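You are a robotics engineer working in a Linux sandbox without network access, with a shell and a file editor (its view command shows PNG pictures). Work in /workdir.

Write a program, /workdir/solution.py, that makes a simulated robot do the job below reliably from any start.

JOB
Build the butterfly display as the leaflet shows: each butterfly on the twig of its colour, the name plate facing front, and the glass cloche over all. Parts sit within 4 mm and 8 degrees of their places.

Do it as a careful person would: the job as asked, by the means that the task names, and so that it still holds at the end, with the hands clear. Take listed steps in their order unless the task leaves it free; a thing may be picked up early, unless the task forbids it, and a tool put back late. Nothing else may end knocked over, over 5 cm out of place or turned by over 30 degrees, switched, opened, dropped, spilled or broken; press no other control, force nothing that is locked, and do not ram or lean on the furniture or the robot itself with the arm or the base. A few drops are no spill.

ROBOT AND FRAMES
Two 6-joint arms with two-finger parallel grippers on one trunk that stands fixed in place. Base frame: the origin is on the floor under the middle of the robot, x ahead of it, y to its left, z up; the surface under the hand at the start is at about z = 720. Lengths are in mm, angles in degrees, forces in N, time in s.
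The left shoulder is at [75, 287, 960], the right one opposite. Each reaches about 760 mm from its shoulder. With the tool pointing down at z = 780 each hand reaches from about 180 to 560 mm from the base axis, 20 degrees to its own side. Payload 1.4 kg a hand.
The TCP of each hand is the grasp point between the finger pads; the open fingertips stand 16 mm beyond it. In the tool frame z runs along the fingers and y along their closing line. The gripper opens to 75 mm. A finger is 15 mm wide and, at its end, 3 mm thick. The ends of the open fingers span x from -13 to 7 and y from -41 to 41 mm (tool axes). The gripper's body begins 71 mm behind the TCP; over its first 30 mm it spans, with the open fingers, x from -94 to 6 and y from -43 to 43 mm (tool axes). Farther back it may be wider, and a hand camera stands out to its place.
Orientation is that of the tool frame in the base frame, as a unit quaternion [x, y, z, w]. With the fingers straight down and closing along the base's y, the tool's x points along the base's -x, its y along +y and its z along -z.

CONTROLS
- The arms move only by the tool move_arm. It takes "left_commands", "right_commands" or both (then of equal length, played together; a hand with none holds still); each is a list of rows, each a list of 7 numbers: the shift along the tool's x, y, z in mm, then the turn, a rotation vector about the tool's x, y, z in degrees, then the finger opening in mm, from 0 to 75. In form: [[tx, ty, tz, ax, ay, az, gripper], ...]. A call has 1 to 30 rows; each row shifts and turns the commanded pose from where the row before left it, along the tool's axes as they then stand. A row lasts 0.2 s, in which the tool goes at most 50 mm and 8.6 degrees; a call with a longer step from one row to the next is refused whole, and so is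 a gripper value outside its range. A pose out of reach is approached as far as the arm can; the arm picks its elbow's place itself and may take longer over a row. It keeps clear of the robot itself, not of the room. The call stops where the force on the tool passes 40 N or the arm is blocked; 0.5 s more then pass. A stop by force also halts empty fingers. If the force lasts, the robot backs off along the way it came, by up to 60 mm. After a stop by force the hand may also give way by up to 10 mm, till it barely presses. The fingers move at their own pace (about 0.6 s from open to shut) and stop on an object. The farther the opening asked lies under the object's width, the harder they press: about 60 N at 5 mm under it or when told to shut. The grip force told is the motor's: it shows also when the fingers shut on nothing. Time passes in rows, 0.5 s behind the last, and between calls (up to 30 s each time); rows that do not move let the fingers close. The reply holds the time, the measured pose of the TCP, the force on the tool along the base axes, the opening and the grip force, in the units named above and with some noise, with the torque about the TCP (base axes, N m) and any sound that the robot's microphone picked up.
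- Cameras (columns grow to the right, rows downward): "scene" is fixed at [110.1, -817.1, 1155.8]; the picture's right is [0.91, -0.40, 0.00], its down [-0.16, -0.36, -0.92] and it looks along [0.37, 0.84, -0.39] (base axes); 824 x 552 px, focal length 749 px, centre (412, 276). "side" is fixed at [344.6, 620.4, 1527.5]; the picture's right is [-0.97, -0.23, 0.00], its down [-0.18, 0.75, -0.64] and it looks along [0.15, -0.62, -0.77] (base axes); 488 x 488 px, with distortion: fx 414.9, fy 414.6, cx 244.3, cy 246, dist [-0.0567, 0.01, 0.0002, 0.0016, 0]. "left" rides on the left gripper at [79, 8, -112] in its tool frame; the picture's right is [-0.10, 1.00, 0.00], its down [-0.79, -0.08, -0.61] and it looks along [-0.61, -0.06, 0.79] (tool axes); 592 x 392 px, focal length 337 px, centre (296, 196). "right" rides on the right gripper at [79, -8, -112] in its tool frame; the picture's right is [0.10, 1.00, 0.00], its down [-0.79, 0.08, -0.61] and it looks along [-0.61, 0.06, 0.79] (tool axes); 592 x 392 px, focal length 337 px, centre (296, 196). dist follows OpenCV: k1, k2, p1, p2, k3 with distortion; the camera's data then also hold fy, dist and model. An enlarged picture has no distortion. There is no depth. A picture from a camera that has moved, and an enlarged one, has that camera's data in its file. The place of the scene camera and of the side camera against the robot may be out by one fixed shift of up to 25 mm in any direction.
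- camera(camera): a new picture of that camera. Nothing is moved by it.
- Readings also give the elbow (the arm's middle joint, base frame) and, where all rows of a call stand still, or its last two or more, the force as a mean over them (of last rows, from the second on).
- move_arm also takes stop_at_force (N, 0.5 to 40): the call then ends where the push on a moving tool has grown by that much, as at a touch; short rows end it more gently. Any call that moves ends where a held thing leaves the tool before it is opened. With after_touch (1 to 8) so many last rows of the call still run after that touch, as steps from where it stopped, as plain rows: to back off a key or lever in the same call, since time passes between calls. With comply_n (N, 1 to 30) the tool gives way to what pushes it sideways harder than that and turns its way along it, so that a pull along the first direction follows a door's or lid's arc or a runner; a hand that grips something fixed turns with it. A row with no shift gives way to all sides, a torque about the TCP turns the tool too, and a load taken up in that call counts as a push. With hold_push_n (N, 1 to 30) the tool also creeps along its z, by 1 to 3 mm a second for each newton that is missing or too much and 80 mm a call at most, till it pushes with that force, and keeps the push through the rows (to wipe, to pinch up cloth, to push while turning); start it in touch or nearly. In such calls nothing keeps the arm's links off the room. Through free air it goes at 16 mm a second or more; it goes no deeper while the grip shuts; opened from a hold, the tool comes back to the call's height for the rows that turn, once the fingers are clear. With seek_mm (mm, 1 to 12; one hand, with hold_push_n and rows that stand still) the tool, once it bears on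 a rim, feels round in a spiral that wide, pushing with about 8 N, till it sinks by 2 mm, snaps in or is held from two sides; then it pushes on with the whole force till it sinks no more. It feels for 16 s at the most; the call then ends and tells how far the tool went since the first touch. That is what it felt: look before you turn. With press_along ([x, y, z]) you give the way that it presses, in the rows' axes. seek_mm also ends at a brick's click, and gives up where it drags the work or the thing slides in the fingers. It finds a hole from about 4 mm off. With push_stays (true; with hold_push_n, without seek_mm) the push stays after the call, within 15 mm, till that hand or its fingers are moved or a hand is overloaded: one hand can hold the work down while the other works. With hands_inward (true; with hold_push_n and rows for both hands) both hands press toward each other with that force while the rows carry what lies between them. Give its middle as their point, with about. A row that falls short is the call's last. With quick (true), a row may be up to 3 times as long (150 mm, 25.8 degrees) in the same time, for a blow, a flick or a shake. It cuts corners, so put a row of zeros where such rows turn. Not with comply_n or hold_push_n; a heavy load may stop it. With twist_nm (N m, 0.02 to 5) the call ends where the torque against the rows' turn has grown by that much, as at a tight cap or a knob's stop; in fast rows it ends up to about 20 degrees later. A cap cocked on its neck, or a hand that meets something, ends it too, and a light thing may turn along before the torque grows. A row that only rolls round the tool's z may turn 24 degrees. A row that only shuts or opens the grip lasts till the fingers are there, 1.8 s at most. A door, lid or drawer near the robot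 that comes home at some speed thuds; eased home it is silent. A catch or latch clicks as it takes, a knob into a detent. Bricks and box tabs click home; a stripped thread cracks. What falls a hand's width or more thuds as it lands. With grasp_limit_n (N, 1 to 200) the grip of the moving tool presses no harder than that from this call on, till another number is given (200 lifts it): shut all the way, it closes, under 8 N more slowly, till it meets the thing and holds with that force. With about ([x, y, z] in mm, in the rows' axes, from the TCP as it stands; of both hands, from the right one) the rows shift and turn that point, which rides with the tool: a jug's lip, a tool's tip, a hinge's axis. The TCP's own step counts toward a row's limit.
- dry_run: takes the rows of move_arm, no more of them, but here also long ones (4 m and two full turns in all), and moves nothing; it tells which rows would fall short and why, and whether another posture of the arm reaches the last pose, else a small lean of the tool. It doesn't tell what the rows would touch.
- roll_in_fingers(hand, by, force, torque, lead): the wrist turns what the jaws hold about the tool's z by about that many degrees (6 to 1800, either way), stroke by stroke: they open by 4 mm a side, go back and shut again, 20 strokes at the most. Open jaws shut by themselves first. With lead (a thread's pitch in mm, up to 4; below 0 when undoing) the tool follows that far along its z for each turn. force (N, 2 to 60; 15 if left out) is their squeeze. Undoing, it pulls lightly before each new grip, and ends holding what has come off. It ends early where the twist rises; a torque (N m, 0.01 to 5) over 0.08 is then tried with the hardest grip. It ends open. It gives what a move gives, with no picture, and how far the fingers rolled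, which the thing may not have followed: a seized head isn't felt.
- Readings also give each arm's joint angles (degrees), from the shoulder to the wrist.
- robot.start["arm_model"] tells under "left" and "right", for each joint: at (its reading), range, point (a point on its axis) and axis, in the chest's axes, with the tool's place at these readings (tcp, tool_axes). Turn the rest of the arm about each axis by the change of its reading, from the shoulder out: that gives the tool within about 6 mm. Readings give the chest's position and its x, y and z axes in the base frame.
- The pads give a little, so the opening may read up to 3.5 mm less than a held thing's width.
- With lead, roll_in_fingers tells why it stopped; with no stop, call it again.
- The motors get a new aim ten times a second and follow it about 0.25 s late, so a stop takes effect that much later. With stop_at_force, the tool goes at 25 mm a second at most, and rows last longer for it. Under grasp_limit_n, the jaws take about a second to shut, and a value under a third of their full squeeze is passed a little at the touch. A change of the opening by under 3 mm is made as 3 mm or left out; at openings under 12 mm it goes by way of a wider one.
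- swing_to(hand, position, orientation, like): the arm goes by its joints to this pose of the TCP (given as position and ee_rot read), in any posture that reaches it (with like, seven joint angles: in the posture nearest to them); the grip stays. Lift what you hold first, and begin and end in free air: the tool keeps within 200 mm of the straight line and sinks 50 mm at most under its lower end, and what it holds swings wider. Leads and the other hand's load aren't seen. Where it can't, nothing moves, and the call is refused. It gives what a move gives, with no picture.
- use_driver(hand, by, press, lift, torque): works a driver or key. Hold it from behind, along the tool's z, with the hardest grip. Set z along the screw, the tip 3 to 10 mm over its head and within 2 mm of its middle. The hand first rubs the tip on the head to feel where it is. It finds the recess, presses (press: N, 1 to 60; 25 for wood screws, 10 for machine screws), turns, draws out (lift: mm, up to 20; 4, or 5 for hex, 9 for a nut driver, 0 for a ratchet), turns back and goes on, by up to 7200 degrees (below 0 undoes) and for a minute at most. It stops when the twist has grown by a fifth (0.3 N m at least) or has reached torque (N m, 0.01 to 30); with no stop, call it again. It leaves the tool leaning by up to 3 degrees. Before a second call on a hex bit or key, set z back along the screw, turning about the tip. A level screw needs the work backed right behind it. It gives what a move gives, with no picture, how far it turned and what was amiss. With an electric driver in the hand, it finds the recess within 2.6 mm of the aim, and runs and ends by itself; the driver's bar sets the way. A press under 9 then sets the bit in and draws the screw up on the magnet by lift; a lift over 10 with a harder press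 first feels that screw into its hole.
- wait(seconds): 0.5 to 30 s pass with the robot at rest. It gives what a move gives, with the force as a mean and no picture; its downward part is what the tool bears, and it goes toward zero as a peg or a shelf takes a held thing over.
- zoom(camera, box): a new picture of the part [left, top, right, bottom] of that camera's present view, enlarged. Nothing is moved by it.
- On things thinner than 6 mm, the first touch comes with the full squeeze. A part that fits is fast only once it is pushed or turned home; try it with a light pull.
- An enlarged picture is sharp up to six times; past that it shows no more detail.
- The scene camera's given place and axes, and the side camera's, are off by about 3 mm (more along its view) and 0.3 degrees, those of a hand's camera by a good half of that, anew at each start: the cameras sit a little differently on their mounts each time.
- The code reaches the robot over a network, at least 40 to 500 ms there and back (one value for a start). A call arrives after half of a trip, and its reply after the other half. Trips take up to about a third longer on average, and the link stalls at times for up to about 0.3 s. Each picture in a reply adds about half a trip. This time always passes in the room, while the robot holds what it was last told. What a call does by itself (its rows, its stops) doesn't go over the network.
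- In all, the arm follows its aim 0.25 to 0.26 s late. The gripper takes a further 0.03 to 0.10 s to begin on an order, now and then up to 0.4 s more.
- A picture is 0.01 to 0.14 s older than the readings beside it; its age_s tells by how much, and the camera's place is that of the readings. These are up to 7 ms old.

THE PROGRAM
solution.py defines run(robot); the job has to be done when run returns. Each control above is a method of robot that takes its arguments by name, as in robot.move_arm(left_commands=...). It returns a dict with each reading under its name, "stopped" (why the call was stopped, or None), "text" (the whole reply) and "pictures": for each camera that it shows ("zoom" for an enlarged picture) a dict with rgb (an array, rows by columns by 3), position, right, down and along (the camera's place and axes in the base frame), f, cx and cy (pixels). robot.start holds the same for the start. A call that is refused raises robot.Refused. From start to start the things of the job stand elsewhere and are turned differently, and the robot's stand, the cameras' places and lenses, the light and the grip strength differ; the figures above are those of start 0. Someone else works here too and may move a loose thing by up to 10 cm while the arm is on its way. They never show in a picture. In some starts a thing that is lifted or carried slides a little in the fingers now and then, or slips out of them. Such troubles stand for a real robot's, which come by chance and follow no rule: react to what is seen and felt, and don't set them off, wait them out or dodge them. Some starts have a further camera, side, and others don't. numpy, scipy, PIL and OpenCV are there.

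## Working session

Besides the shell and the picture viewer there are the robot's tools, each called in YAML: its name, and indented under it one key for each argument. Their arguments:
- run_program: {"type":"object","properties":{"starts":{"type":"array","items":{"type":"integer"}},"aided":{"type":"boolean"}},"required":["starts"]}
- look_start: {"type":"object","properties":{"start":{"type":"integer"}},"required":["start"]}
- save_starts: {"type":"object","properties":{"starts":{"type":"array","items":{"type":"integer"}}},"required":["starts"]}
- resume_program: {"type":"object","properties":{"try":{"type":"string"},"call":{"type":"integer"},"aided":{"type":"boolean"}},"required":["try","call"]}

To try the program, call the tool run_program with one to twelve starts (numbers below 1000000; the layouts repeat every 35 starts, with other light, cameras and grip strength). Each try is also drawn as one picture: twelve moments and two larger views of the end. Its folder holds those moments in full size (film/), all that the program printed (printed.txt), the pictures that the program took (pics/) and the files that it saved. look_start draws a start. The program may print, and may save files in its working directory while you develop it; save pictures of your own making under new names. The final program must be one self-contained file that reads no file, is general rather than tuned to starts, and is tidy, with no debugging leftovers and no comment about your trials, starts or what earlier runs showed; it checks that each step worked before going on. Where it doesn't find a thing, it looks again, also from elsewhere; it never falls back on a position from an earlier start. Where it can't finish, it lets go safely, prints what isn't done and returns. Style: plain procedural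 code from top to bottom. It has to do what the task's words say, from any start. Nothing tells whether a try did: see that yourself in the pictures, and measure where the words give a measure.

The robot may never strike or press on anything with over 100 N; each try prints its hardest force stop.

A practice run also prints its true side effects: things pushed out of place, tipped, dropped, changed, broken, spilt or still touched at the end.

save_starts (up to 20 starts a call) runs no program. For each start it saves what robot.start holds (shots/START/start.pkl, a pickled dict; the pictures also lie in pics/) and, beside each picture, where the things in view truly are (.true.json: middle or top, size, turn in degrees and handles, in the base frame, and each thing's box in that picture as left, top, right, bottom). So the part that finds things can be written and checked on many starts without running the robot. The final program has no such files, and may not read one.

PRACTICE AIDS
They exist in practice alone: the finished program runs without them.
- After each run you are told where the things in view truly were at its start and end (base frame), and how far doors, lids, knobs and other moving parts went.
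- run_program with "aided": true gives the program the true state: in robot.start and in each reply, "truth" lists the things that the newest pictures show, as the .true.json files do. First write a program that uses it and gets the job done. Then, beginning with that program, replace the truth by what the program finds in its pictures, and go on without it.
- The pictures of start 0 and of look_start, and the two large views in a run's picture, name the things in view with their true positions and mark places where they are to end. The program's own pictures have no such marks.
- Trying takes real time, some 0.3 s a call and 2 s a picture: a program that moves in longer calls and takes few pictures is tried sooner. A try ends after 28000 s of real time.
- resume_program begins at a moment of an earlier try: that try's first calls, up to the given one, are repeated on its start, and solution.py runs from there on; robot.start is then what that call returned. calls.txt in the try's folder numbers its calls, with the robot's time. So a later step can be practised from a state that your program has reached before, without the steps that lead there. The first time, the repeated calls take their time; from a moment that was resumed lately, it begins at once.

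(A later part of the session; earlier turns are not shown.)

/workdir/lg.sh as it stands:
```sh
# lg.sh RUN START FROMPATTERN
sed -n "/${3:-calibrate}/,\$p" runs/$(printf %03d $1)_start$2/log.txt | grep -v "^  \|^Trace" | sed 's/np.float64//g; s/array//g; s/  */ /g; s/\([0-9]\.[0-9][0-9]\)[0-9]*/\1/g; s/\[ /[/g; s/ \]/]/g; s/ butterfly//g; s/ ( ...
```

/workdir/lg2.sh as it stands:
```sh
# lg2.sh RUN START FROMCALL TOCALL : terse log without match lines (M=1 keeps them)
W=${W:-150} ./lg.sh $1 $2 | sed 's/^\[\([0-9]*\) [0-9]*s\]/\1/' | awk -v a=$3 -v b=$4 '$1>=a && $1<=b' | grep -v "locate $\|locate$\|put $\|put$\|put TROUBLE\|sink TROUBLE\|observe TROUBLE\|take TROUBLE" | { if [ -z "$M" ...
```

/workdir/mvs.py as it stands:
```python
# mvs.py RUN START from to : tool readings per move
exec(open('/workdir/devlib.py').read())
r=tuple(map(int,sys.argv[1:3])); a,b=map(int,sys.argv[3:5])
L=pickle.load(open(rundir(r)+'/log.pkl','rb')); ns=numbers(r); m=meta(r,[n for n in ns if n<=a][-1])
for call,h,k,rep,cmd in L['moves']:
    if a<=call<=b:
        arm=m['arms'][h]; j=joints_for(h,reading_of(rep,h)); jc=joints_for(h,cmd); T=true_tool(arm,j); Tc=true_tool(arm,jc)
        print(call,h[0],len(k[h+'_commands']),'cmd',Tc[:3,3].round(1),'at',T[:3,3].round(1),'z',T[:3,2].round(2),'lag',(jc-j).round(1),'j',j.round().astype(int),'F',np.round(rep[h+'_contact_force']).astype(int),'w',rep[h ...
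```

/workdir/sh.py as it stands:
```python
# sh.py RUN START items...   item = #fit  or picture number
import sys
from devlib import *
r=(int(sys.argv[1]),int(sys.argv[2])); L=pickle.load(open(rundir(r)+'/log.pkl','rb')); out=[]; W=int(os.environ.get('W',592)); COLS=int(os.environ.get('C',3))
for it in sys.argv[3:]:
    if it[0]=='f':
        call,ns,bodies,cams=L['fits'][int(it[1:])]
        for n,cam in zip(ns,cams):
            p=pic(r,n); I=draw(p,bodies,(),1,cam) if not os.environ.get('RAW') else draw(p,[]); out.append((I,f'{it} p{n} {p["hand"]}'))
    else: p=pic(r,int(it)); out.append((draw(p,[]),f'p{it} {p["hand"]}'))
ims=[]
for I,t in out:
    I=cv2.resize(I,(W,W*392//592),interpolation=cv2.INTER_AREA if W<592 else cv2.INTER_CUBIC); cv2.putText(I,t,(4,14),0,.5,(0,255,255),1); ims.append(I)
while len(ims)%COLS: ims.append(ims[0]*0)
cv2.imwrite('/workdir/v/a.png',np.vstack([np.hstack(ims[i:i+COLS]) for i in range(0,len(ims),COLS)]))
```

View /workdir/v/a.png

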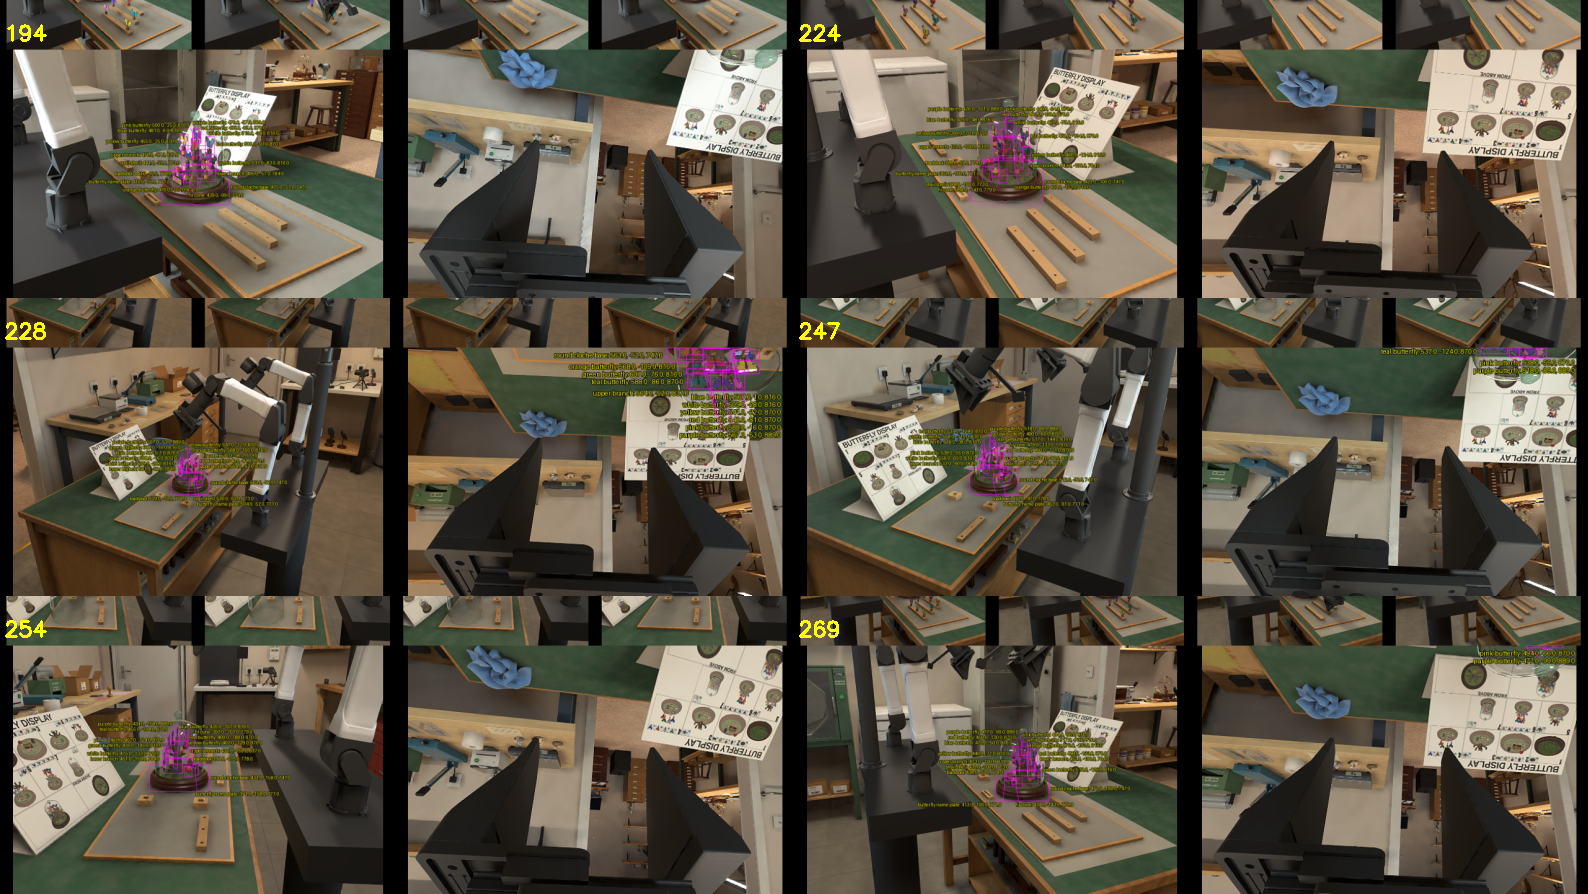

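```bash
cd /workdir && W=170 ./lg2.sh 43 228 530 635
```

```text
530 is_seated orange False [-98.6 -255.3 -51.3 -2.9 3.4 78.2]
530 plan orange merit -12 right [0 0 20] y-101 p-5
535 is_seated orange False [-102.1 -253.1 -54.4 -3.1 3.9 78.1]
541 take width 10.5
546 #163 lower branch s0.79 tilt 0.6 yaw -0.4
546 fit_held #164 s0.75 d[1.4 0.1 2.6 -2.1 -2.1 0.]
546 off [2.3 1.6 27.1 -2.2 -2.4 0.]
550 #165 lower branch s0.78 tilt 0.7 yaw -0.5
550 fit_held #166 s0.68 d[-0.5 0.8 0.3 0.5 0.7 -0.]
550 off [-0.4 1.3 16.4 0.4 0.4 0.2]
552 #167 lower branch s0.77 tilt 0.7 yaw -0.5
552 fit_held #168 s0.65 d[0.1 -0.2 0.1 0.1 -0.3 -0.]
552 off [-0.3 1. 16.4 0.5 0.2 0.1]
559 #169 lower branch s0.76 tilt 2.5 yaw -0.6
559 fit_held #170 s0.67 d[0.2 -0.8 0.4 -0.4 -0.1 0.]
559 off [1.8 0.7 11.5 -1.5 -0.8 0.4]
560 PRINT orange: it does not go in; trying again
562 plan orange merit -11 right [-2 0 18] y-101 p-6
568 #171 lower branch s0.78 tilt 0.7 yaw -0.7
568 fit_held #172 s0.69 d[-0. -0.9 -0.9 -0.5 0.5 -0.]
568 off [-1.1 -1.8 20. 1.4 1.3 0.2]
573 #173 lower branch s0.83 tilt 0.6 yaw -0.6
573 fit_held #174 s0.70 d[-0.1 0.4 0.3 -0.5 0. 0.]
573 off [1. -1. 16.8 -0.4 0.1 0.1]
576 #175 lower branch s0.80 tilt 0.6 yaw -0.6
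576 fit_held #176 s0.71 d[0.6 -1.9 0.2 -2. -0.7 0.]
576 off [1.4 -2. 17. -2.4 -0.6 0.1]
580 #177 lower branch s0.81 tilt 0.7 yaw -0.5
580 fit_held #178 s0.71 d[0.1 -0. -0.3 0.3 0.1 0.]
580 off [0.3 0.9 16.8 0.1 -0.2 -0.1]
590 #179 lower branch s0.76 tilt 3.7 yaw -0.1
590 fit_held #180 s0.68 d[-0.5 -0.7 0.6 -0.8 0.1 0.]
590 off [-0.1 -0.5 11.8 -3.5 -1. -0.5]
591 PRINT orange: it does not go in; trying again
592 plan orange merit -14 right [-3 2 17] y-101 p-9
598 #181 lower branch s0.82 tilt 0.8 yaw -0.1
598 fit_held #182 s0.68 d[-0. 2.2 1.2 2.9 0. -0.1]
598 off [2. 0.8 25.7 6.2 0. -0.2]
601 #183 lower branch s0.83 tilt 0.8 yaw -0.2
601 fit_held #184 s0.69 d[-0.4 0.1 -1.2 0.9 0.2 -0.]
601 off [-0.1 -0.4 14.3 1.2 0.3 0.1]
605 #185 lower branch s0.83 tilt 0.6 yaw -0.2
605 fit_held #186 s0.69 d[0.3 -0.3 0.4 -1.3 -0.2 0.]
605 off [0.1 -0.8 16.1 -1.4 0.3 -0.1]
611 #187 lower branch s0.78 tilt 6.2 yaw -0.1
611 fit_held #188 s0.65 d[0.2 -0. 0.6 0.8 -0.4 -0.]
611 off [-0.3 3. 11.7 -5.3 -1.7 0.2]
612 PRINT orange: it does not go in; trying again
613 plan orange merit -14 right [-3 0 17] y-101 p-6
619 #189 lower branch s0.78 tilt 1.1 yaw -0.1
619 fit_held #190 s0.67 d[-0.3 0.2 0.5 -0.4 0.2 0.]
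619 off [0.6 -1.6 17. 4.7 1.3 -0.3]
625 #191 lower branch s0.80 tilt 1.0 yaw -0.3
625 fit_held #192 s0.67 d[0.1 0.2 -0.4 0.1 -0.3 -0.]
625 off [0.8 0.1 18.2 0.3 -0. 0.4]
630 #193 lower branch s0.74 tilt 7.6 yaw 0.2
630 fit_held #194 s0.69 d[-0.2 -0.5 -0.2 -0.1 0.2 0.1]
630 off [-1. 2.1 11.6 -6.7 -0.7 0.1]
631 PRINT orange: it does not go in; trying again
632 plan orange merit -12 right [-3 1 17] y-101 p-7
```

```bash
cd /workdir && export OMP_NUM_THREADS=1 && W=780 C=2 python3 sh.py 43 228 f168 f170 f186 f188; python3 mvs.py 43 228 546 562; python3 mvs.py 43 228 598 614
```

```text
547 r 5 cmd [  2.2 -55.2  67. ] at [  2.  -55.6  67.7] z [-0.03  0.13 -0.99] lag [ 0.   0.7 -1.3  0.7 -0.  -0.1] j [ 14  66  36  73   7 112] F [-3 -1 -1] w 10.5 
548 r 3 cmd [  2.5 -55.2  67.9] at [  2.7 -55.7  69.3] z [-0.02  0.13 -0.99] lag [ 0.   1.  -1.6  0.9 -0.  -0.1] j [ 14  66  35  73   7 112] F [-3 -1  1] w 10.5 
553 r 3 cmd [  3.4 -55.8  68.5] at [  1.9 -56.   67. ] z [-0.03  0.13 -0.99] lag [-0.1  0.5 -1.3  0.5 -0.  -0.1] j [ 14  66  36  73   7 112] F [-1  0 -1] w 10.5 
554 r 3 cmd [  3.5 -56.4  66. ] at [  2.7 -55.7  67.4] z [-0.02  0.13 -0.99] lag [-0.2  1.7 -3.   1.6 -0.  -0.2] j [ 14  66  36  72   7 112] F [-2 -1  0] w 10.5 
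555 r 3 cmd [  3.5 -57.2  66. ] at [  2.9 -56.2  67.2] z [-0.02  0.13 -0.99] lag [-0.2  1.4 -2.5  1.4 -0.  -0.2] j [ 14  66  36  72   7 112] F [-3 -1  0] w 10.5 
556 r 3 cmd [  5.  -56.9  61.7] at [  4.6 -56.4  63.5] z [-0.02  0.13 -0.99] lag [-0.   0.1  0.2 -0.3 -0.   0. ] j [ 14  67  36  72   7 112] F [4 0 1] w 10.5 
557 r 3 cmd [  3.5 -56.4  58.5] at [  4.1 -55.9  62.6] z [-0.01  0.13 -0.99] lag [ 0.   0.1  0.6 -0.5 -0.   0.2] j [ 14  65  39  70   7 112] F [2 1 1] w 10.5 
560 r 4 cmd [  3.6 -57.1  65.6] at [  3.9 -56.7  66.8] z [-0.02  0.13 -0.99] lag [-0.1  1.1 -1.9  1.2 -0.1  0. ] j [ 14  67  35  73   7 111] F [-4 -1  0] w 10.5 
561 r 5 cmd [  2.  -57.1  81.4] at [  3.9 -57.5  83.2] z [-0.02  0.13 -0.99] lag [-0.1  3.4 -6.5  3.6  0.1 -0.2] j [ 14  70  25  80   7 111] F [-2 -1 -1] w 10.5 
562 r 3 cmd [  6.7 -53.4  89.1] at [  5.2 -55.1  83.7] z [-0.01  0.14 -0.99] lag [ 0.1  0.2 -1.6  0.7  0.   0.2] j [ 14  67  30  76   7 111] F [0 0 0] w 10.5 
599 r 7 cmd [  0.5 -52.2  64.2] at [  0.2 -52.8  66.6] z [ 0.    0.12 -0.99] lag [ 0.2  1.2 -1.9  1.2 -0.5  0.3] j [ 15  61  45  66   6 112] F [-2 -1  0] w 10.5 
602 r 3 cmd [  0.6 -51.1  66.5] at [  0.5 -51.9  67.3] z [ 0.01  0.1  -1.  ] lag [ 0.2  0.8 -1.5  0.9 -0.5  0. ] j [ 15  62  44  68   5 113] F [-2 -1  0] w 10.5 
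603 r 3 cmd [  0.6 -50.8  67.6] at [ -0.1 -52.1  68.2] z [ 0.   0.1 -1. ] lag [ 0.2  0.9 -1.8  1.  -0.5  0.2] j [ 15  62  44  68   5 113] F [-2  0  0] w 10.5 
606 r 4 cmd [  1.9 -51.1  70.8] at [  0.1 -52.2  65.5] z [ 0.01  0.11 -0.99] lag [ 0.  -0.2 -0.8  0.4  0.1  0. ] j [ 15  61  46  66   6 112] F [ 3  1 -1] w 10.5 
607 r 3 cmd [  2.2 -52.2  71. ] at [  0.3 -53.   65.4] z [ 0.01  0.11 -0.99] lag [-0.  -0.  -1.2  0.7  0.1  0. ] j [ 15  61  46  66   6 112] F [2 2 0] w 10.5 
608 r 4 cmd [  1.2 -53.   58.2] at [  0.6 -53.2  60.4] z [ 0.01  0.11 -0.99] lag [-0.1  0.9 -1.3  0.6  0.1 -0.1] j [ 15  61  47  65   6 112] F [3 0 1] w 10.5 
609 r 3 cmd [  1.2 -52.7  56.7] at [  0.4 -53.3  59.6] z [ 0.01  0.11 -0.99] lag [-0.   1.  -1.3  0.5  0.1 -0.1] j [ 15  61  47  64   6 112] F [3 1 1] w 10.5 
612 r 5 cmd [  2.4 -51.9  72.5] at [  1.2 -53.   70. ] z [ 0.01  0.11 -0.99] lag [ 0.1 -0.1 -0.4  0.1  0.   0.1] j [ 15  61  45  67   6 112] F [-1 -1 -1] w 10.5 
613 r 3 cmd [  1.1 -52.4  75.8] at [  0.8 -53.4  77.8] z [ 0.01  0.11 -0.99] lag [ 0.1  1.  -1.6  0.9 -0.1  0.1] j [ 15  61  43  68   6 112] F [-1 -1 -1] w 10.5 
614 r 3 cmd [  1.5 -59.5  75.5] at [  0.8 -60.7  76.3] z [-0.02  0.21 -0.98] lag [ 0.   1.  -1.8  0.9  0.1 -0.1] j [ 12  61  45  67  12 110] F [8 1 0] w 10.5 
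```

View /workdir/v/a.png

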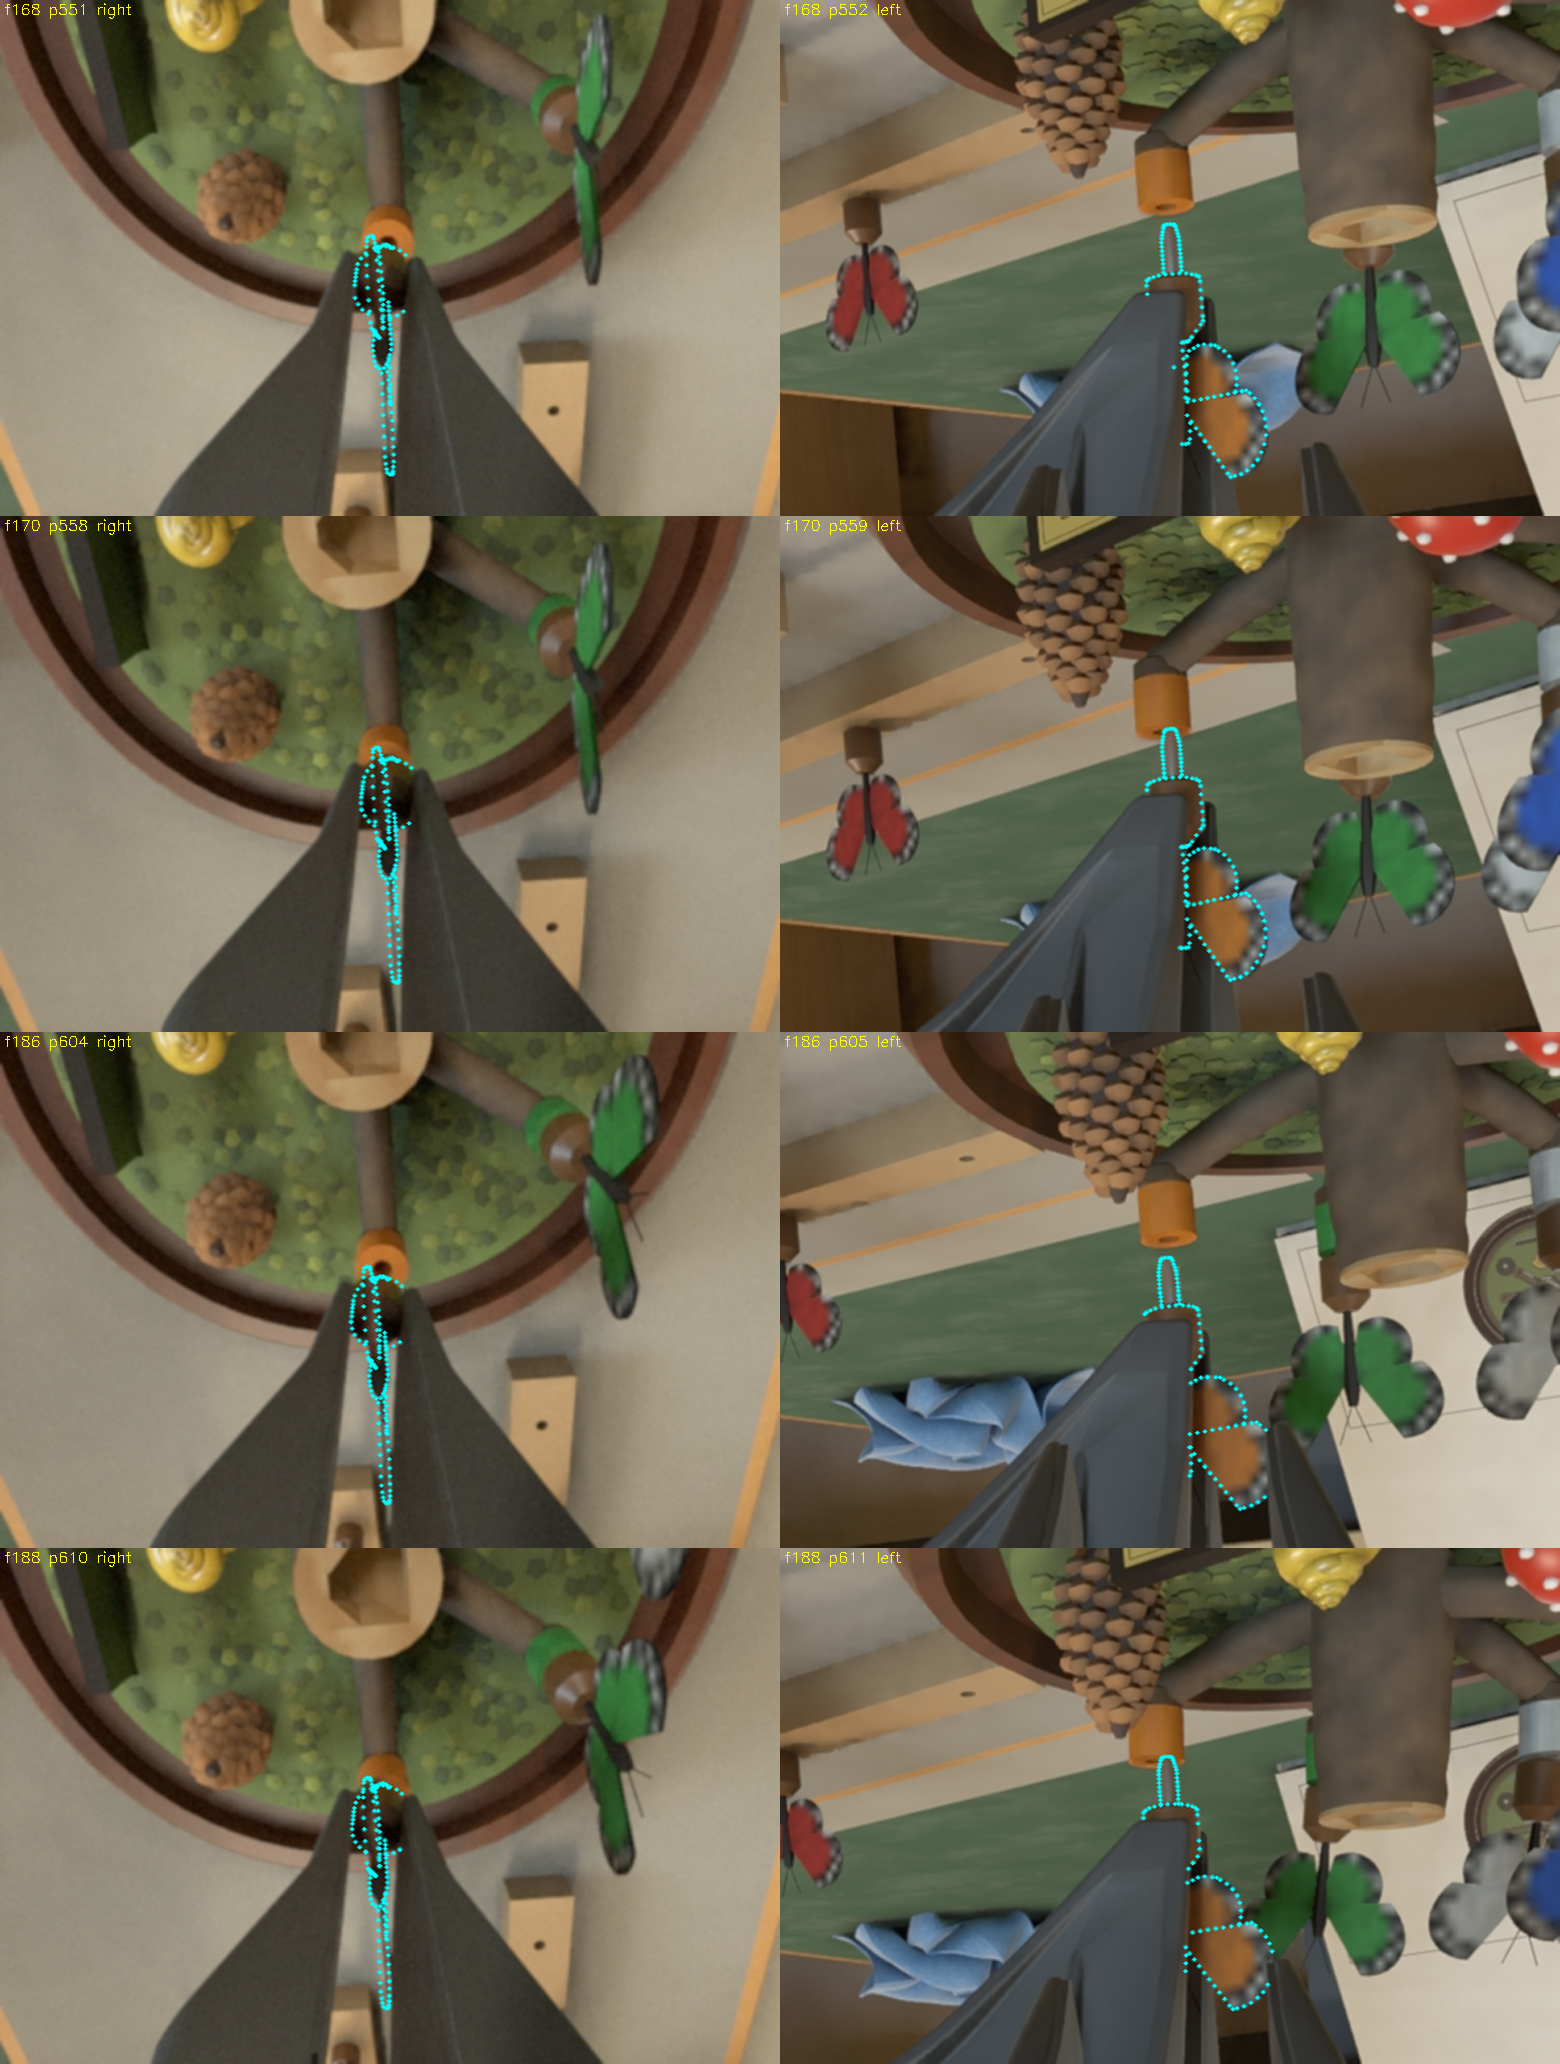

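```bash
cd /workdir && cat src/a_geometry.py src/d_motion.py
```

```text
"""Builds the butterfly display: ornaments and name plate, lower branch, four
butterflies, upper branch, five butterflies, glass cloche.

Lengths are in mm and angles in degrees. Poses are 4x4 matrices in the table
frame: its origin is the middle of the moss as first seen, x points away from
the name plate's slot and z up.
"""
import itertools

import cv2
import numpy as np
from scipy.spatial import ConvexHull, cKDTree
from scipy.spatial.transform import Rotation

HANDS = ("left", "right")
OTHER = {"left": "right", "right": "left"}
UP = np.array([0.0, 0.0, 1.0])
MOSS_HEIGHT, TRAY, TABLE = 765.0, -36.0, -45.0


class Trouble(Exception):
    """A step did not work; the text says how."""


class HostMissing(Trouble):
    """What a part is to go into is not where it was."""


# ---------------------------------------------------------------- geometry

def turn(vector):
    return Rotation.from_rotvec(np.radians(vector)).as_matrix()


def turn_of(matrix):
    return np.degrees(Rotation.from_matrix(matrix[..., :3, :3]).as_rotvec())


def frame(rotation=np.eye(3), position=(0, 0, 0)):
    rotation, position = np.asarray(rotation), np.asarray(position)
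    shape = np.broadcast_shapes(rotation.shape[:-2], position.shape[:-1])
    pose = np.zeros(shape + (4, 4))
    pose[..., :3, :3], pose[..., :3, 3], pose[..., 3, 3] = rotation, position, 1
    return pose


def shift(*position):
    return frame(position=position if len(position) == 3 else position[0])


def spin(axis, angle):
    """Pose turned about coordinate axis 0, 1 or 2; angle may be an array."""
    angle = np.radians(angle)
    pose = np.tile(np.eye(4), np.shape(angle) + (1, 1))
    a, b = (axis + 1) % 3, (axis + 2) % 3
    pose[..., a, a] = pose[..., b, b] = np.cos(angle)
    pose[..., b, a] = np.sin(angle)
    pose[..., a, b] = -np.sin(angle)
    return pose


def twist(vector):
    return frame(turn(vector[3:6]), vector[:3])


def inv(pose):
    return np.linalg.inv(pose)


def apply(pose, points):
    return np.asarray(points, float) @ pose[:3, :3].T + pose[:3, 3]


def norm(vectors):
    return np.sqrt(np.einsum("...i,...i", vectors, vectors))


def unit(vectors):
    return vectors / np.maximum(norm(vectors), 1e-9)[..., None]


def tilt_of(pose):
    return np.degrees(np.arccos(np.clip(pose[..., 2, 2], -1, 1)))


def heading(vector):
    return np.degrees(np.arctan2(vector[1], vector[0]))


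def wrap(angle):
    return (angle + 180) % 360 - 180


def swing(start, end):
    """The least rotation that takes one direction to another."""
    axis = np.cross(start, end) + [1e-9, 0, 0]
    angle = np.degrees(np.arctan2(norm(axis), np.sum(start * end, axis=-1)))
    return turn(unit(axis) * angle[..., None])


def between(start, end, share):
    rotation = start[:3, :3] @ turn(turn_of(inv(start) @ end) * share)
    return frame(rotation, start[:3, 3] + share * (end[:3, 3] - start[:3, 3]))


def pointing(yaw, pitch=0.0, roll=0.0):
    """Tool axes with the fingers down, then pitched toward the heading yaw."""
    return spin(2, yaw) @ spin(1, -np.asarray(pitch)) @ spin(0, roll) @ spin(1, 180)


def least_squares(residuals, start, rounds, soft):
    """Gauss-Newton fit that discounts residuals beyond soft after two rounds."""
    values = np.array(start, float)
    for index in range(rounds):
        now = residuals(values)
        slopes = np.array([(residuals(values + step) - now) * 1e3
                           for step in np.eye(len(values)) * 1e-3])
        weights = 1 / (1 + (now / soft) ** 2 * (index > 1))
        values -= np.linalg.solve(slopes * weights @ slopes.T, slopes @ (weights * now))
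    return values


# -------------------------------------------------------------- kinematics

SHOULDER = {"left": (60, 300, 960.1), "right": (60, -300, 960.1)}
WRIST_TO_TOOL = shift(166.3, 0, -44) @ spin(1, 90)
STRAIGHT_ELBOW = 13.8
JOINT_LOW = np.array([-110, -88, 17, -88, -88, -118])
JOINT_HIGH = np.array([110, 118, 175, 88, 88, 118])
LINK_MASSES = ((1, 1.5, (0, 0, 132)), (2, 1.0, (122, 0, 30)), (3, 0.45, (74, 0, 40)),
               (4, 0.4, (35, 0, 0)), (6, 0.6, (-40, 0, -90)))
JOINT_FLEX = np.array([0, 0.04, 0.02, 0.36, 0.7, 0])
JOINT_PLAY = np.array([0, 0.1, 0, 0.08, 0.08, 0.04])
FIRST_JOINT_PLAY = 0.1
MOTOR_GIVE = np.array([0, 0.72, 0.72, 5.7, 5.7, 0])
# how far friction holds each motor back, and how fast that builds up when the joint turns round
FRICTION_LAG = np.array([0.1, 0.32, 0.14, 0.1, 0.15, 0.1])
FRICTION_RATE = np.array([0.8, 3.5, 1.2, 0.8, 1.1, 1.1])


def links(hand, joints):
    """Frames of the six links and of the tool, in the robot's frame."""
    q = np.moveaxis(np.asarray(joints, float), -1, 0)
    steps = [shift(SHOULDER[hand]) @ spin(2, q[0]), shift(20, 0, 0) @ spin(1, q[1]),
             shift(0, 0, 264) @ spin(1, q[2] - 90), shift(245, 0, 60) @ spin(1, q[3]),
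             shift(74, 0, 0) @ spin(2, q[4]), spin(0, q[5]), WRIST_TO_TOOL]
    return list(itertools.accumulate(steps, np.matmul))


def joints_for(hand, poses):
    """Elbow-up joint angles for tool poses in the robot's frame; NaN beyond reach."""
    wrist = poses @ inv(WRIST_TO_TOOL)
    x, y, z = np.moveaxis(wrist[..., :3, 3] - SHOULDER[hand], -1, 0)
    first = np.degrees(np.arctan2(y, x))
    local = spin(2, -first) @ wrist
    fifth = np.degrees(np.arcsin(np.clip(local[..., 1, 0], -1, 1)))
    sixth = np.degrees(np.arctan2(-local[..., 1, 2], local[..., 1, 1]))
    dip = np.arctan2(-local[..., 2, 0], local[..., 0, 0])
    dip = np.where(dip < -np.pi / 2, dip + 2 * np.pi, dip)
    out, up = np.hypot(x, y) - 20 - 74 * np.cos(dip), z + 74 * np.sin(dip)
    span, forearm = np.hypot(out, up), np.hypot(245, 60)
    with np.errstate(invalid="ignore"):
        at_shoulder = np.arccos((264 ** 2 + span ** 2 - forearm ** 2) / (2 * 264 * span))
        at_elbow = np.arccos((264 ** 2 + forearm ** 2 - span ** 2) / (2 * 264 * forearm))
    second = np.degrees(np.arctan2(out, up) - at_shoulder)
    third = 180 - np.degrees(at_elbow - np.arctan2(60, 245))
    fourth = np.degrees(dip) - second - third + 90
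    return np.stack([first, second, third, fourth, fifth, sixth], axis=-1)


def joint_room(joints):
    """Degrees to the nearest joint limit; the elbow ends where the arm is straight."""
    room = np.minimum(joints - JOINT_LOW, JOINT_HIGH - joints).min(axis=-1)
    return np.nan_to_num(np.minimum(room, (joints[..., 2] - 24) / 3), nan=-99)


def torques_of(hand, joints, masses):
    """The torques in N m that (link, kg, place) masses put on the joints."""
    frames = links(hand, joints)
    torques = np.zeros(np.shape(joints))
    for link, mass, middle in masses:
        place = frames[link] @ np.r_[middle, 1]
        for joint, axis in enumerate((2, 1, 1, 1, 2, 0)[:link + 1]):
            arm, way = place - frames[joint][..., 3], frames[joint][..., axis]
            lever = arm[..., 0] * way[..., 1] - arm[..., 1] * way[..., 0]
            torques[..., joint] += lever * mass * 0.00981
    return torques


def sag(hand, joints, load):
    """How far the links hang below the motors' angles under their weight and a load (kg)."""
    torques = torques_of(hand, joints, LINK_MASSES + ((6, load, (0, 0, 0)),))
    return JOINT_FLEX * torques + JOINT_PLAY * np.tanh(torques / 0.05)


def give(arm, joints):
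    """How far the soft motors yield to the arm's load."""
    return MOTOR_GIVE * torques_of(arm["hand"], joints, [(6, arm["load"], (0, 0, 9))])


def shortfall(arm, joints):
    """What an almost straight arm loses of the lead that its tool has over the readings."""
    first, second, half_bend = np.radians([joints[..., 0], joints[..., 1], (joints[..., 2] - STRAIGHT_ELBOW) / 2])
    outward = arm["lead"][0] * np.cos(first) + arm["lead"][1] * np.sin(first)
    kept = np.clip(41 * np.sin(half_bend) / (np.abs(outward * np.sin(second + half_bend)) + 1e-6), 0, 1)
    return np.multiply.outer(1 - kept, np.r_[arm["lead"], 0])


def true_tool(arm, joints):
    """Where the tool truly is in the table frame at these motor angles."""
    bent = joints + arm["offsets"] + sag(arm["hand"], joints, arm["load"])
    bent[..., 0] += arm["play"]
    return arm["mount"] @ shift(-shortfall(arm, joints)) @ links(arm["hand"], bent)[-1]


def rough_joints(arm, poses, rounds=6):
    """Motor angles for tool poses of the table frame, leaving out the sag."""
    poses, short = inv(arm["mount"]) @ poses, np.zeros(3)
    for _ in range(rounds):
        joints = joints_for(arm["hand"], shift(short) @ poses) - arm["offsets"]
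        short = shortfall(arm, joints)
    return joints


def motor_joints(arm, pose):
    """The motor angles that bring the tool to this pose of the table frame."""
    joints = rough_joints(arm, pose, 10)
    joints[0] -= arm["play"]
    return joints - sag(arm["hand"], joints, arm["load"])


# ------------------------------------------------------------------ motion

REST = np.array([0.0, -8.0, 78.0, 70.0, 0.0, 0.0])
# about how many mm the hand goes for each degree of a joint
LEVERS = (8, 7, 6, 4, 3, 2)
OPEN, ARMS_APART, BLOCKED = 75.0, 30.0, 12.0


def reading_of(reply, hand):
    return frame(Rotation.from_quat(reply[hand + "_ee_rot"]).as_matrix(), reply[hand + "_position"])


def camera_of(shot):
    return frame(np.array([shot["right"], shot["down"], shot["along"]]).T, shot["position"])


def new_arm(start, hand):
    reading, shot = reading_of(start, hand), start["pictures"][hand]
    lens = inv(reading) @ camera_of(shot)
    return dict(hand=hand, command=reading, joints=joints_for(hand, reading), play=0.0,
                offsets=np.zeros(6), lead=np.zeros(2), mount=shift(0, 0, -MOSS_HEIGHT), lens=lens, camera=lens,
                f=shot["f"], centre=np.array([shot["cx"], shot["cy"]]), size=np.array(shot["rgb"].shape[1::-1]),
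                balance=255 * ROOM_RGB / shot["rgb"].mean(axis=(0, 1)), opening=OPEN, width=start[hand + "_width"],
                holds=None, held=None, drift=np.zeros(3), gripped=0.0, load=0.0,
                friction=np.zeros(6), aim=joints_for(hand, reading), watched=np.zeros(3))


def other_arm(cell, arm):
    return cell["arms"][OTHER[arm["hand"]]]


def holder_of(cell, name):
    return next((arm for arm in cell["arms"].values() if arm["holds"] == name), None)


def tool_of(arm):
    return true_tool(arm, arm["joints"])


def held_pose(arm):
    return tool_of(arm) @ arm["held"]


def command_for(arm, joints):
    """The pose to command so that the motors come to these angles against friction and load."""
    return links(arm["hand"], joints + arm["friction"] - give(arm, joints))[-1]


def set_aim(arm, joints):
    """Notes the angles that the motors are sent to, and to which side friction then holds them back."""
    friction = arm["friction"] + FRICTION_RATE * (joints - arm["aim"])
    arm.update(aim=joints, friction=np.clip(friction, -FRICTION_LAG, FRICTION_LAG))


def forget_lag(arm, share):
    """Takes a share of the arm's lag for an error in the record of what it was told."""
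    arm["aim"] = arm["aim"] + share * (arm["joints"] - arm["aim"])
    arm["command"] = command_for(arm, arm["aim"])


def send(cell, arm, poses, speed=1.0, **options):
    """Commands a run of poses in the robot's frame; tells whether the call was stopped."""
    rows = []
    for pose in poses:
        step = inv(arm["command"]) @ pose
        count = int(max(norm(step[:3, 3]) / 48, norm(turn_of(step)) / 8.3) / speed) + 1
        for index in range(count):
            row = inv(between(np.eye(4), step, index / count)) @ between(np.eye(4), step, (index + 1) / count)
            rows.append([*map(float, row[:3, 3]), *map(float, turn_of(row)), float(arm["opening"])])
        arm["command"] = pose
    fell_short = False
    for first in range(0, len(rows), 30):
        reply = cell["robot"].move_arm(**{arm["hand"] + "_commands": rows[first:first + 30]}, **options)
        for hand, each in cell["arms"].items():
            joints = joints_for(hand, reading_of(reply, hand))
            play = np.clip(each["play"] + each["joints"][0] - joints[0], -FIRST_JOINT_PLAY, FIRST_JOINT_PLAY)
            each.update(joints=joints, play=play, width=reply[hand + "_width"])
        fell_short = fell_short or "out of reach" in reply["text"]
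        if reply["stopped"]:
            break
    lag = inv(command_for(arm, arm["joints"])) @ arm["command"]
    if reply["stopped"]:
        arm.update(command=reading_of(reply, arm["hand"]), aim=arm["joints"], friction=np.zeros(6))
    elif fell_short and (norm(lag[:3, 3]) > 10 or norm(turn_of(lag)) > 2):
        forget_lag(arm, 1.0)
    return bool(reply["stopped"])


def set_fingers(cell, arm, opening, **options):
    arm["opening"] = opening
    send(cell, arm, [arm["command"]] * 2, **options)


def drive(cell, arm, joints, speed):
    """Sends the motors straight to these angles, or as near as they can go, and lets the arm come to rest."""
    if np.isnan(joints).any():
        raise Trouble("a pose is out of the %s arm's reach" % arm["hand"])
    set_aim(arm, np.clip(joints, JOINT_LOW, JOINT_HIGH))
    send(cell, arm, [command_for(arm, arm["aim"])] * 3, speed)


def lag_of(arm):
    """How far the tool stays behind its aim; a load hides that."""
    return norm((true_tool(arm, arm["aim"]) - tool_of(arm))[:3, 3]) * (not arm["load"])


def nudge(cell, arm, pose, share=1.0, speed=0.3):
    """Moves straight by a share of the way from where the tool is to a pose."""
    drive(cell, arm, arm["aim"] + share * (motor_joints(arm, pose) - arm["joints"]), speed)


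def miss_of(arm, pose):
    """The way that the tool, or the foot of a part that it holds, has to go to a pose, and the angle."""
    tool, foot = tool_of(arm), arm["held"][:3, 3] if arm["holds"] else np.zeros(3)
    return apply(pose, foot) - apply(tool, foot), norm(turn_of(inv(tool) @ pose))


def approach(cell, arm, pose, share=1.0, speed=0.17):
    """Nudges the tool toward a pose; a turn too small for the wrist to make is left out."""
    way, angle = miss_of(arm, pose)
    nudge(cell, arm, pose if angle > 0.8 else shift(way) @ tool_of(arm), share, speed)


def settle(cell, arm, pose, within=0.8, tries=5):
    """Nudges the tool until the readings put it at a pose; if something holds it up, it notes where and goes back."""
    start = arm["aim"]
    for index in range(tries):
        way, angle = miss_of(arm, pose)
        if norm(way) < within and angle < within + 0.5:
            break
        approach(cell, arm, pose, 1.0 if index == 0 else 0.8)
        if lag_of(arm) > BLOCKED:
            cell["bumps"] += [apply(tool_of(arm), sheet((-7, side * arm["width"] / 2, 17), (14, 0, 0), (0, side * 6, 0), 3))
                              for side in FINGERS if not arm["holds"]]
            drive(cell, arm, start, 0.3)
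            raise Trouble("the %s hand met something" % arm["hand"])


def sheet(corner, across, up, spacing=14):
    """Points over a parallelogram."""
    u, v = (np.linspace(0, 1, int(norm(np.array(side)) / spacing) + 2) for side in (across, up))
    return (np.array(corner) + u[:, None, None] * np.array(across) + v[:, None] * np.array(up)).reshape(-1, 3)


BODY = np.concatenate([sheet((160, -485, 825), (0, 970, 0), (0, 0, 70)),
                       sheet((100, -485, 895), (0, 970, 0), (60, 0, 0))]
                      + [ring(radius, height, at, 16) for height in (930, 960, 990, 1020)
                         for radius, at in ((70, (0, 0)), (45, SHOULDER["left"]), (45, SHOULDER["right"]))])
LEAFLET, LEAFLET_FOOT = sheet((0, -200, TABLE), (0, 800, 0), (120, 0, 280), 20), 172.0
LIP, LIP_FOOT = sheet((-21, -500, TABLE + 6), (21, 0, 0), (0, 1100, 0), 3), -185.0


def obstacles(cell, arm, without=(), other_at=None, shove=0):
    """A cloud of points on all that this arm must not touch.

    The leaflet stands behind the tray and all parts, and the table's lip runs before them. The other arm counts
    as standing at the joint angles other_at, if they are given. Loose parts may be pushed aside by shove mm.
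    """
    things = {name: apply(pose, SHAPES[name]["cloud"]) for name, pose in cell["poses"].items()}
    foot = max([LEAFLET_FOOT] + [min(points[:, 0].max(), 250) for points in things.values()])
    front = min([LIP_FOOT] + [points[points[:, 2] < TRAY, 0].min(initial=0) for points in things.values()])
    groups = [(apply(arm["mount"], BODY), 12), (LEAFLET + (foot, 0, 0), 8 * (foot == LEAFLET_FOOT)),
              (LIP + (front - 1, 0, 0), -shove), *((points, -shove) for points in cell["bumps"])]
    margins = {"cloche": 4, **{name: -shove for name in KEY_COLOURS if name not in cell["done"]}}
    groups += [(points, margins.get(name, 0)) for name, points in things.items() if name not in without]
    if "cloche" not in things and not holder_of(cell, "cloche"):
        groups.append((sheet((-60, 180, 178), (230, 0, 0), (0, 340, 0)), 4))
    if other_at is not None:
        groups += [(apply(pose, piece["skin"][:, :3]), ARMS_APART)
                   for piece, pose in carried_pieces(other_arm(cell, arm), other_at)]
    cloud = np.concatenate([np.c_[points, np.full(len(points), margin)] for points, margin in groups])
    return cloud[np.argsort(-cloud[:, 2])].T.copy()


def carried_pieces(arm, joints):
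    pieces = arm_pieces(arm, joints, max(arm["width"], arm["opening"]))
    if arm["holds"]:
        pieces.append((SHAPES[arm["holds"]]["hull"], true_tool(arm, joints) @ arm["held"]))
    return pieces


def floor_under(points):
    on_tray = (np.abs(points[..., 0] + 16) < 152) & (np.abs(points[..., 1] - 3) < 439)
    return np.where(on_tray, TRAY - 0.5, TABLE)


def clearance(pieces, cloud, enough, floor=True):
    """The least gap between (piece, pose) pairs and a cloud or the floor, up to enough."""
    least = enough
    for piece, pose in pieces:
        corners = apply(pose, piece["corners"])
        low, high = corners.min(axis=0) - enough - ARMS_APART, corners.max(axis=0) + enough + ARMS_APART
        if floor:
            least = min(least, (corners[:, 2] - floor_under(corners)).min())
        near = cloud[:, np.searchsorted(-cloud[2], -high[2]):np.searchsorted(-cloud[2], -low[2])]
        near = near[:, (near[0] > low[0]) & (near[0] < high[0]) & (near[1] > low[1]) & (near[1] < high[1])]
        if near.size:
            local = (near[:3].T - pose[:3, 3]) @ pose[:3, :3]
            least = min(least, -(depth_in(piece, local) + near[3]).max())
    return least


def leg(start, end, spacing):
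    """Joint angles from start to end, so that no part of the hand moves farther between two."""
    return np.linspace(start, end, int(np.abs(end - start) @ LEVERS / spacing) + 2)


def raised(arm, joints, height):
    """Joint angles that have the tool straight above where these have it, or else as high by the shoulder."""
    straight = motor_joints(arm, shift(0, 0, height) @ true_tool(arm, joints))
    return straight if joint_room(straight) > -2 else joints + height * np.array([0, -0.13, 0, 0.04, 0, 0])


def route(arm, goal, cloud):
    """Corners of a clear way in joint angles, or None.

    Ways grow from both ends, first upward and then at random, until two of them can be joined.
    """
    ends = [arm["joints"], goal]
    gaps = [clearance(carried_pieces(arm, joints), cloud, 14) - 1 for joints in ends]

    def is_clear(begin, end):
        for joints in RANDOM.permutation(leg(begin, end, 14)):
            ramps = [gap + 0.02 * (np.abs(joints - near) @ LEVERS) for gap, near in zip(gaps, ends)]
            if clearance(carried_pieces(arm, joints), cloud, 14) < min(13, *ramps):
                return False
        return True

    if is_clear(*ends):
        return ends
    ways = [[[joints]] for joints in ends]
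    for index, side in itertools.product(range(1, 120), (1, 0)):
        way = ways[side][RANDOM.integers(len(ways[side])) if index > 5 else 0]
        detour = way[-1] + RANDOM.uniform() * ((REST - way[-1]) / 2 + 18 * RANDOM.normal(size=6))
        corner = np.clip(detour if index > 5 else raised(arm, way[-1], 42 * index), JOINT_LOW + 1, JOINT_HIGH - 1)
        if is_clear(way[-1], corner):
            ways[side].append(way + [corner])
            for other in ways[1 - side][:6] + ways[1 - side][6:][-3:]:
                if is_clear(corner, other[-1]):
                    return (way + [corner] + other[::-1])[::1 - 2 * side]
    return None


def stand_back(cell, arm):
    """Takes an empty hand to its resting place, if there is a way; tells whether it is there."""
    if not arm["holds"] and np.abs(arm["joints"] - REST).max() > 5:
        corners = route(arm, REST, obstacles(cell, arm, other_at=other_arm(cell, arm)["joints"]))
        if corners is not None:
            follow(cell, arm, corners)
    return np.abs(arm["joints"] - REST).max() <= 5


def try_travel(cell, arm, goal):
    """Takes the arm to these joint angles, if there is a way; the other arm makes room."""
    if joint_room(goal) < -2:
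        return False
    other = other_arm(cell, arm)
    cloud = obstacles(cell, arm, other_at=other["joints"])
    crowded = clearance(carried_pieces(arm, goal), cloud[:, cloud[3] == ARMS_APART], 30, False) < 30
    corners = None if crowded and not other["holds"] else route(arm, goal, cloud)
    if corners is None and not other["holds"]:
        stand_back(cell, other)
        corners = route(arm, goal, obstacles(cell, arm, other_at=other["joints"]))
    if corners is not None:
        follow(cell, arm, corners)
    return corners is not None


def travel(cell, arm, goal):
    if not try_travel(cell, arm, goal):
        raise Trouble("there is no clear way for the %s arm" % arm["hand"])


def follow(cell, arm, corners):
    """Goes through the corners of a way; a lag that is left at its end is taken out of the command."""
    poses, speed = [], 0.5 if arm["load"] else 0.95
    for begin, end in zip(corners, corners[1:]):
        fine = links(arm["hand"], np.linspace(begin, end, 40))[-1]
        steps = inv(fine[:-1]) @ fine[1:]
        rows = np.cumsum(np.r_[0, np.maximum(norm(steps[:, :3, 3]) / 48, norm(turn_of(steps)) / 8.3)]) / speed
        count = int(rows[-1] * 1.03) + 1
        marks = np.r_[0.4, np.arange(1, count + 1) - 0.4, count, count] / count
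        shares = np.interp(np.sort(marks) * rows[-1], rows, np.linspace(0, 1, 40))
        set_aim(arm, end)
        poses += list(command_for(arm, begin + shares[:, None] * (end - begin)))
    if send(cell, arm, poses[:-1]):
        raise Trouble("the %s arm was stopped on its way" % arm["hand"])
    if lag_of(arm) > 1.5 * BLOCKED:
        drive(cell, arm, leg(arm["joints"], corners[-2], 60)[1], 0.3)
        forget_lag(arm, lag_of(arm) > BLOCKED)
        raise Trouble("the %s arm met something" % arm["hand"])
    if lag_of(arm) > 0.5 * BLOCKED:
        forget_lag(arm, 0.5)
```

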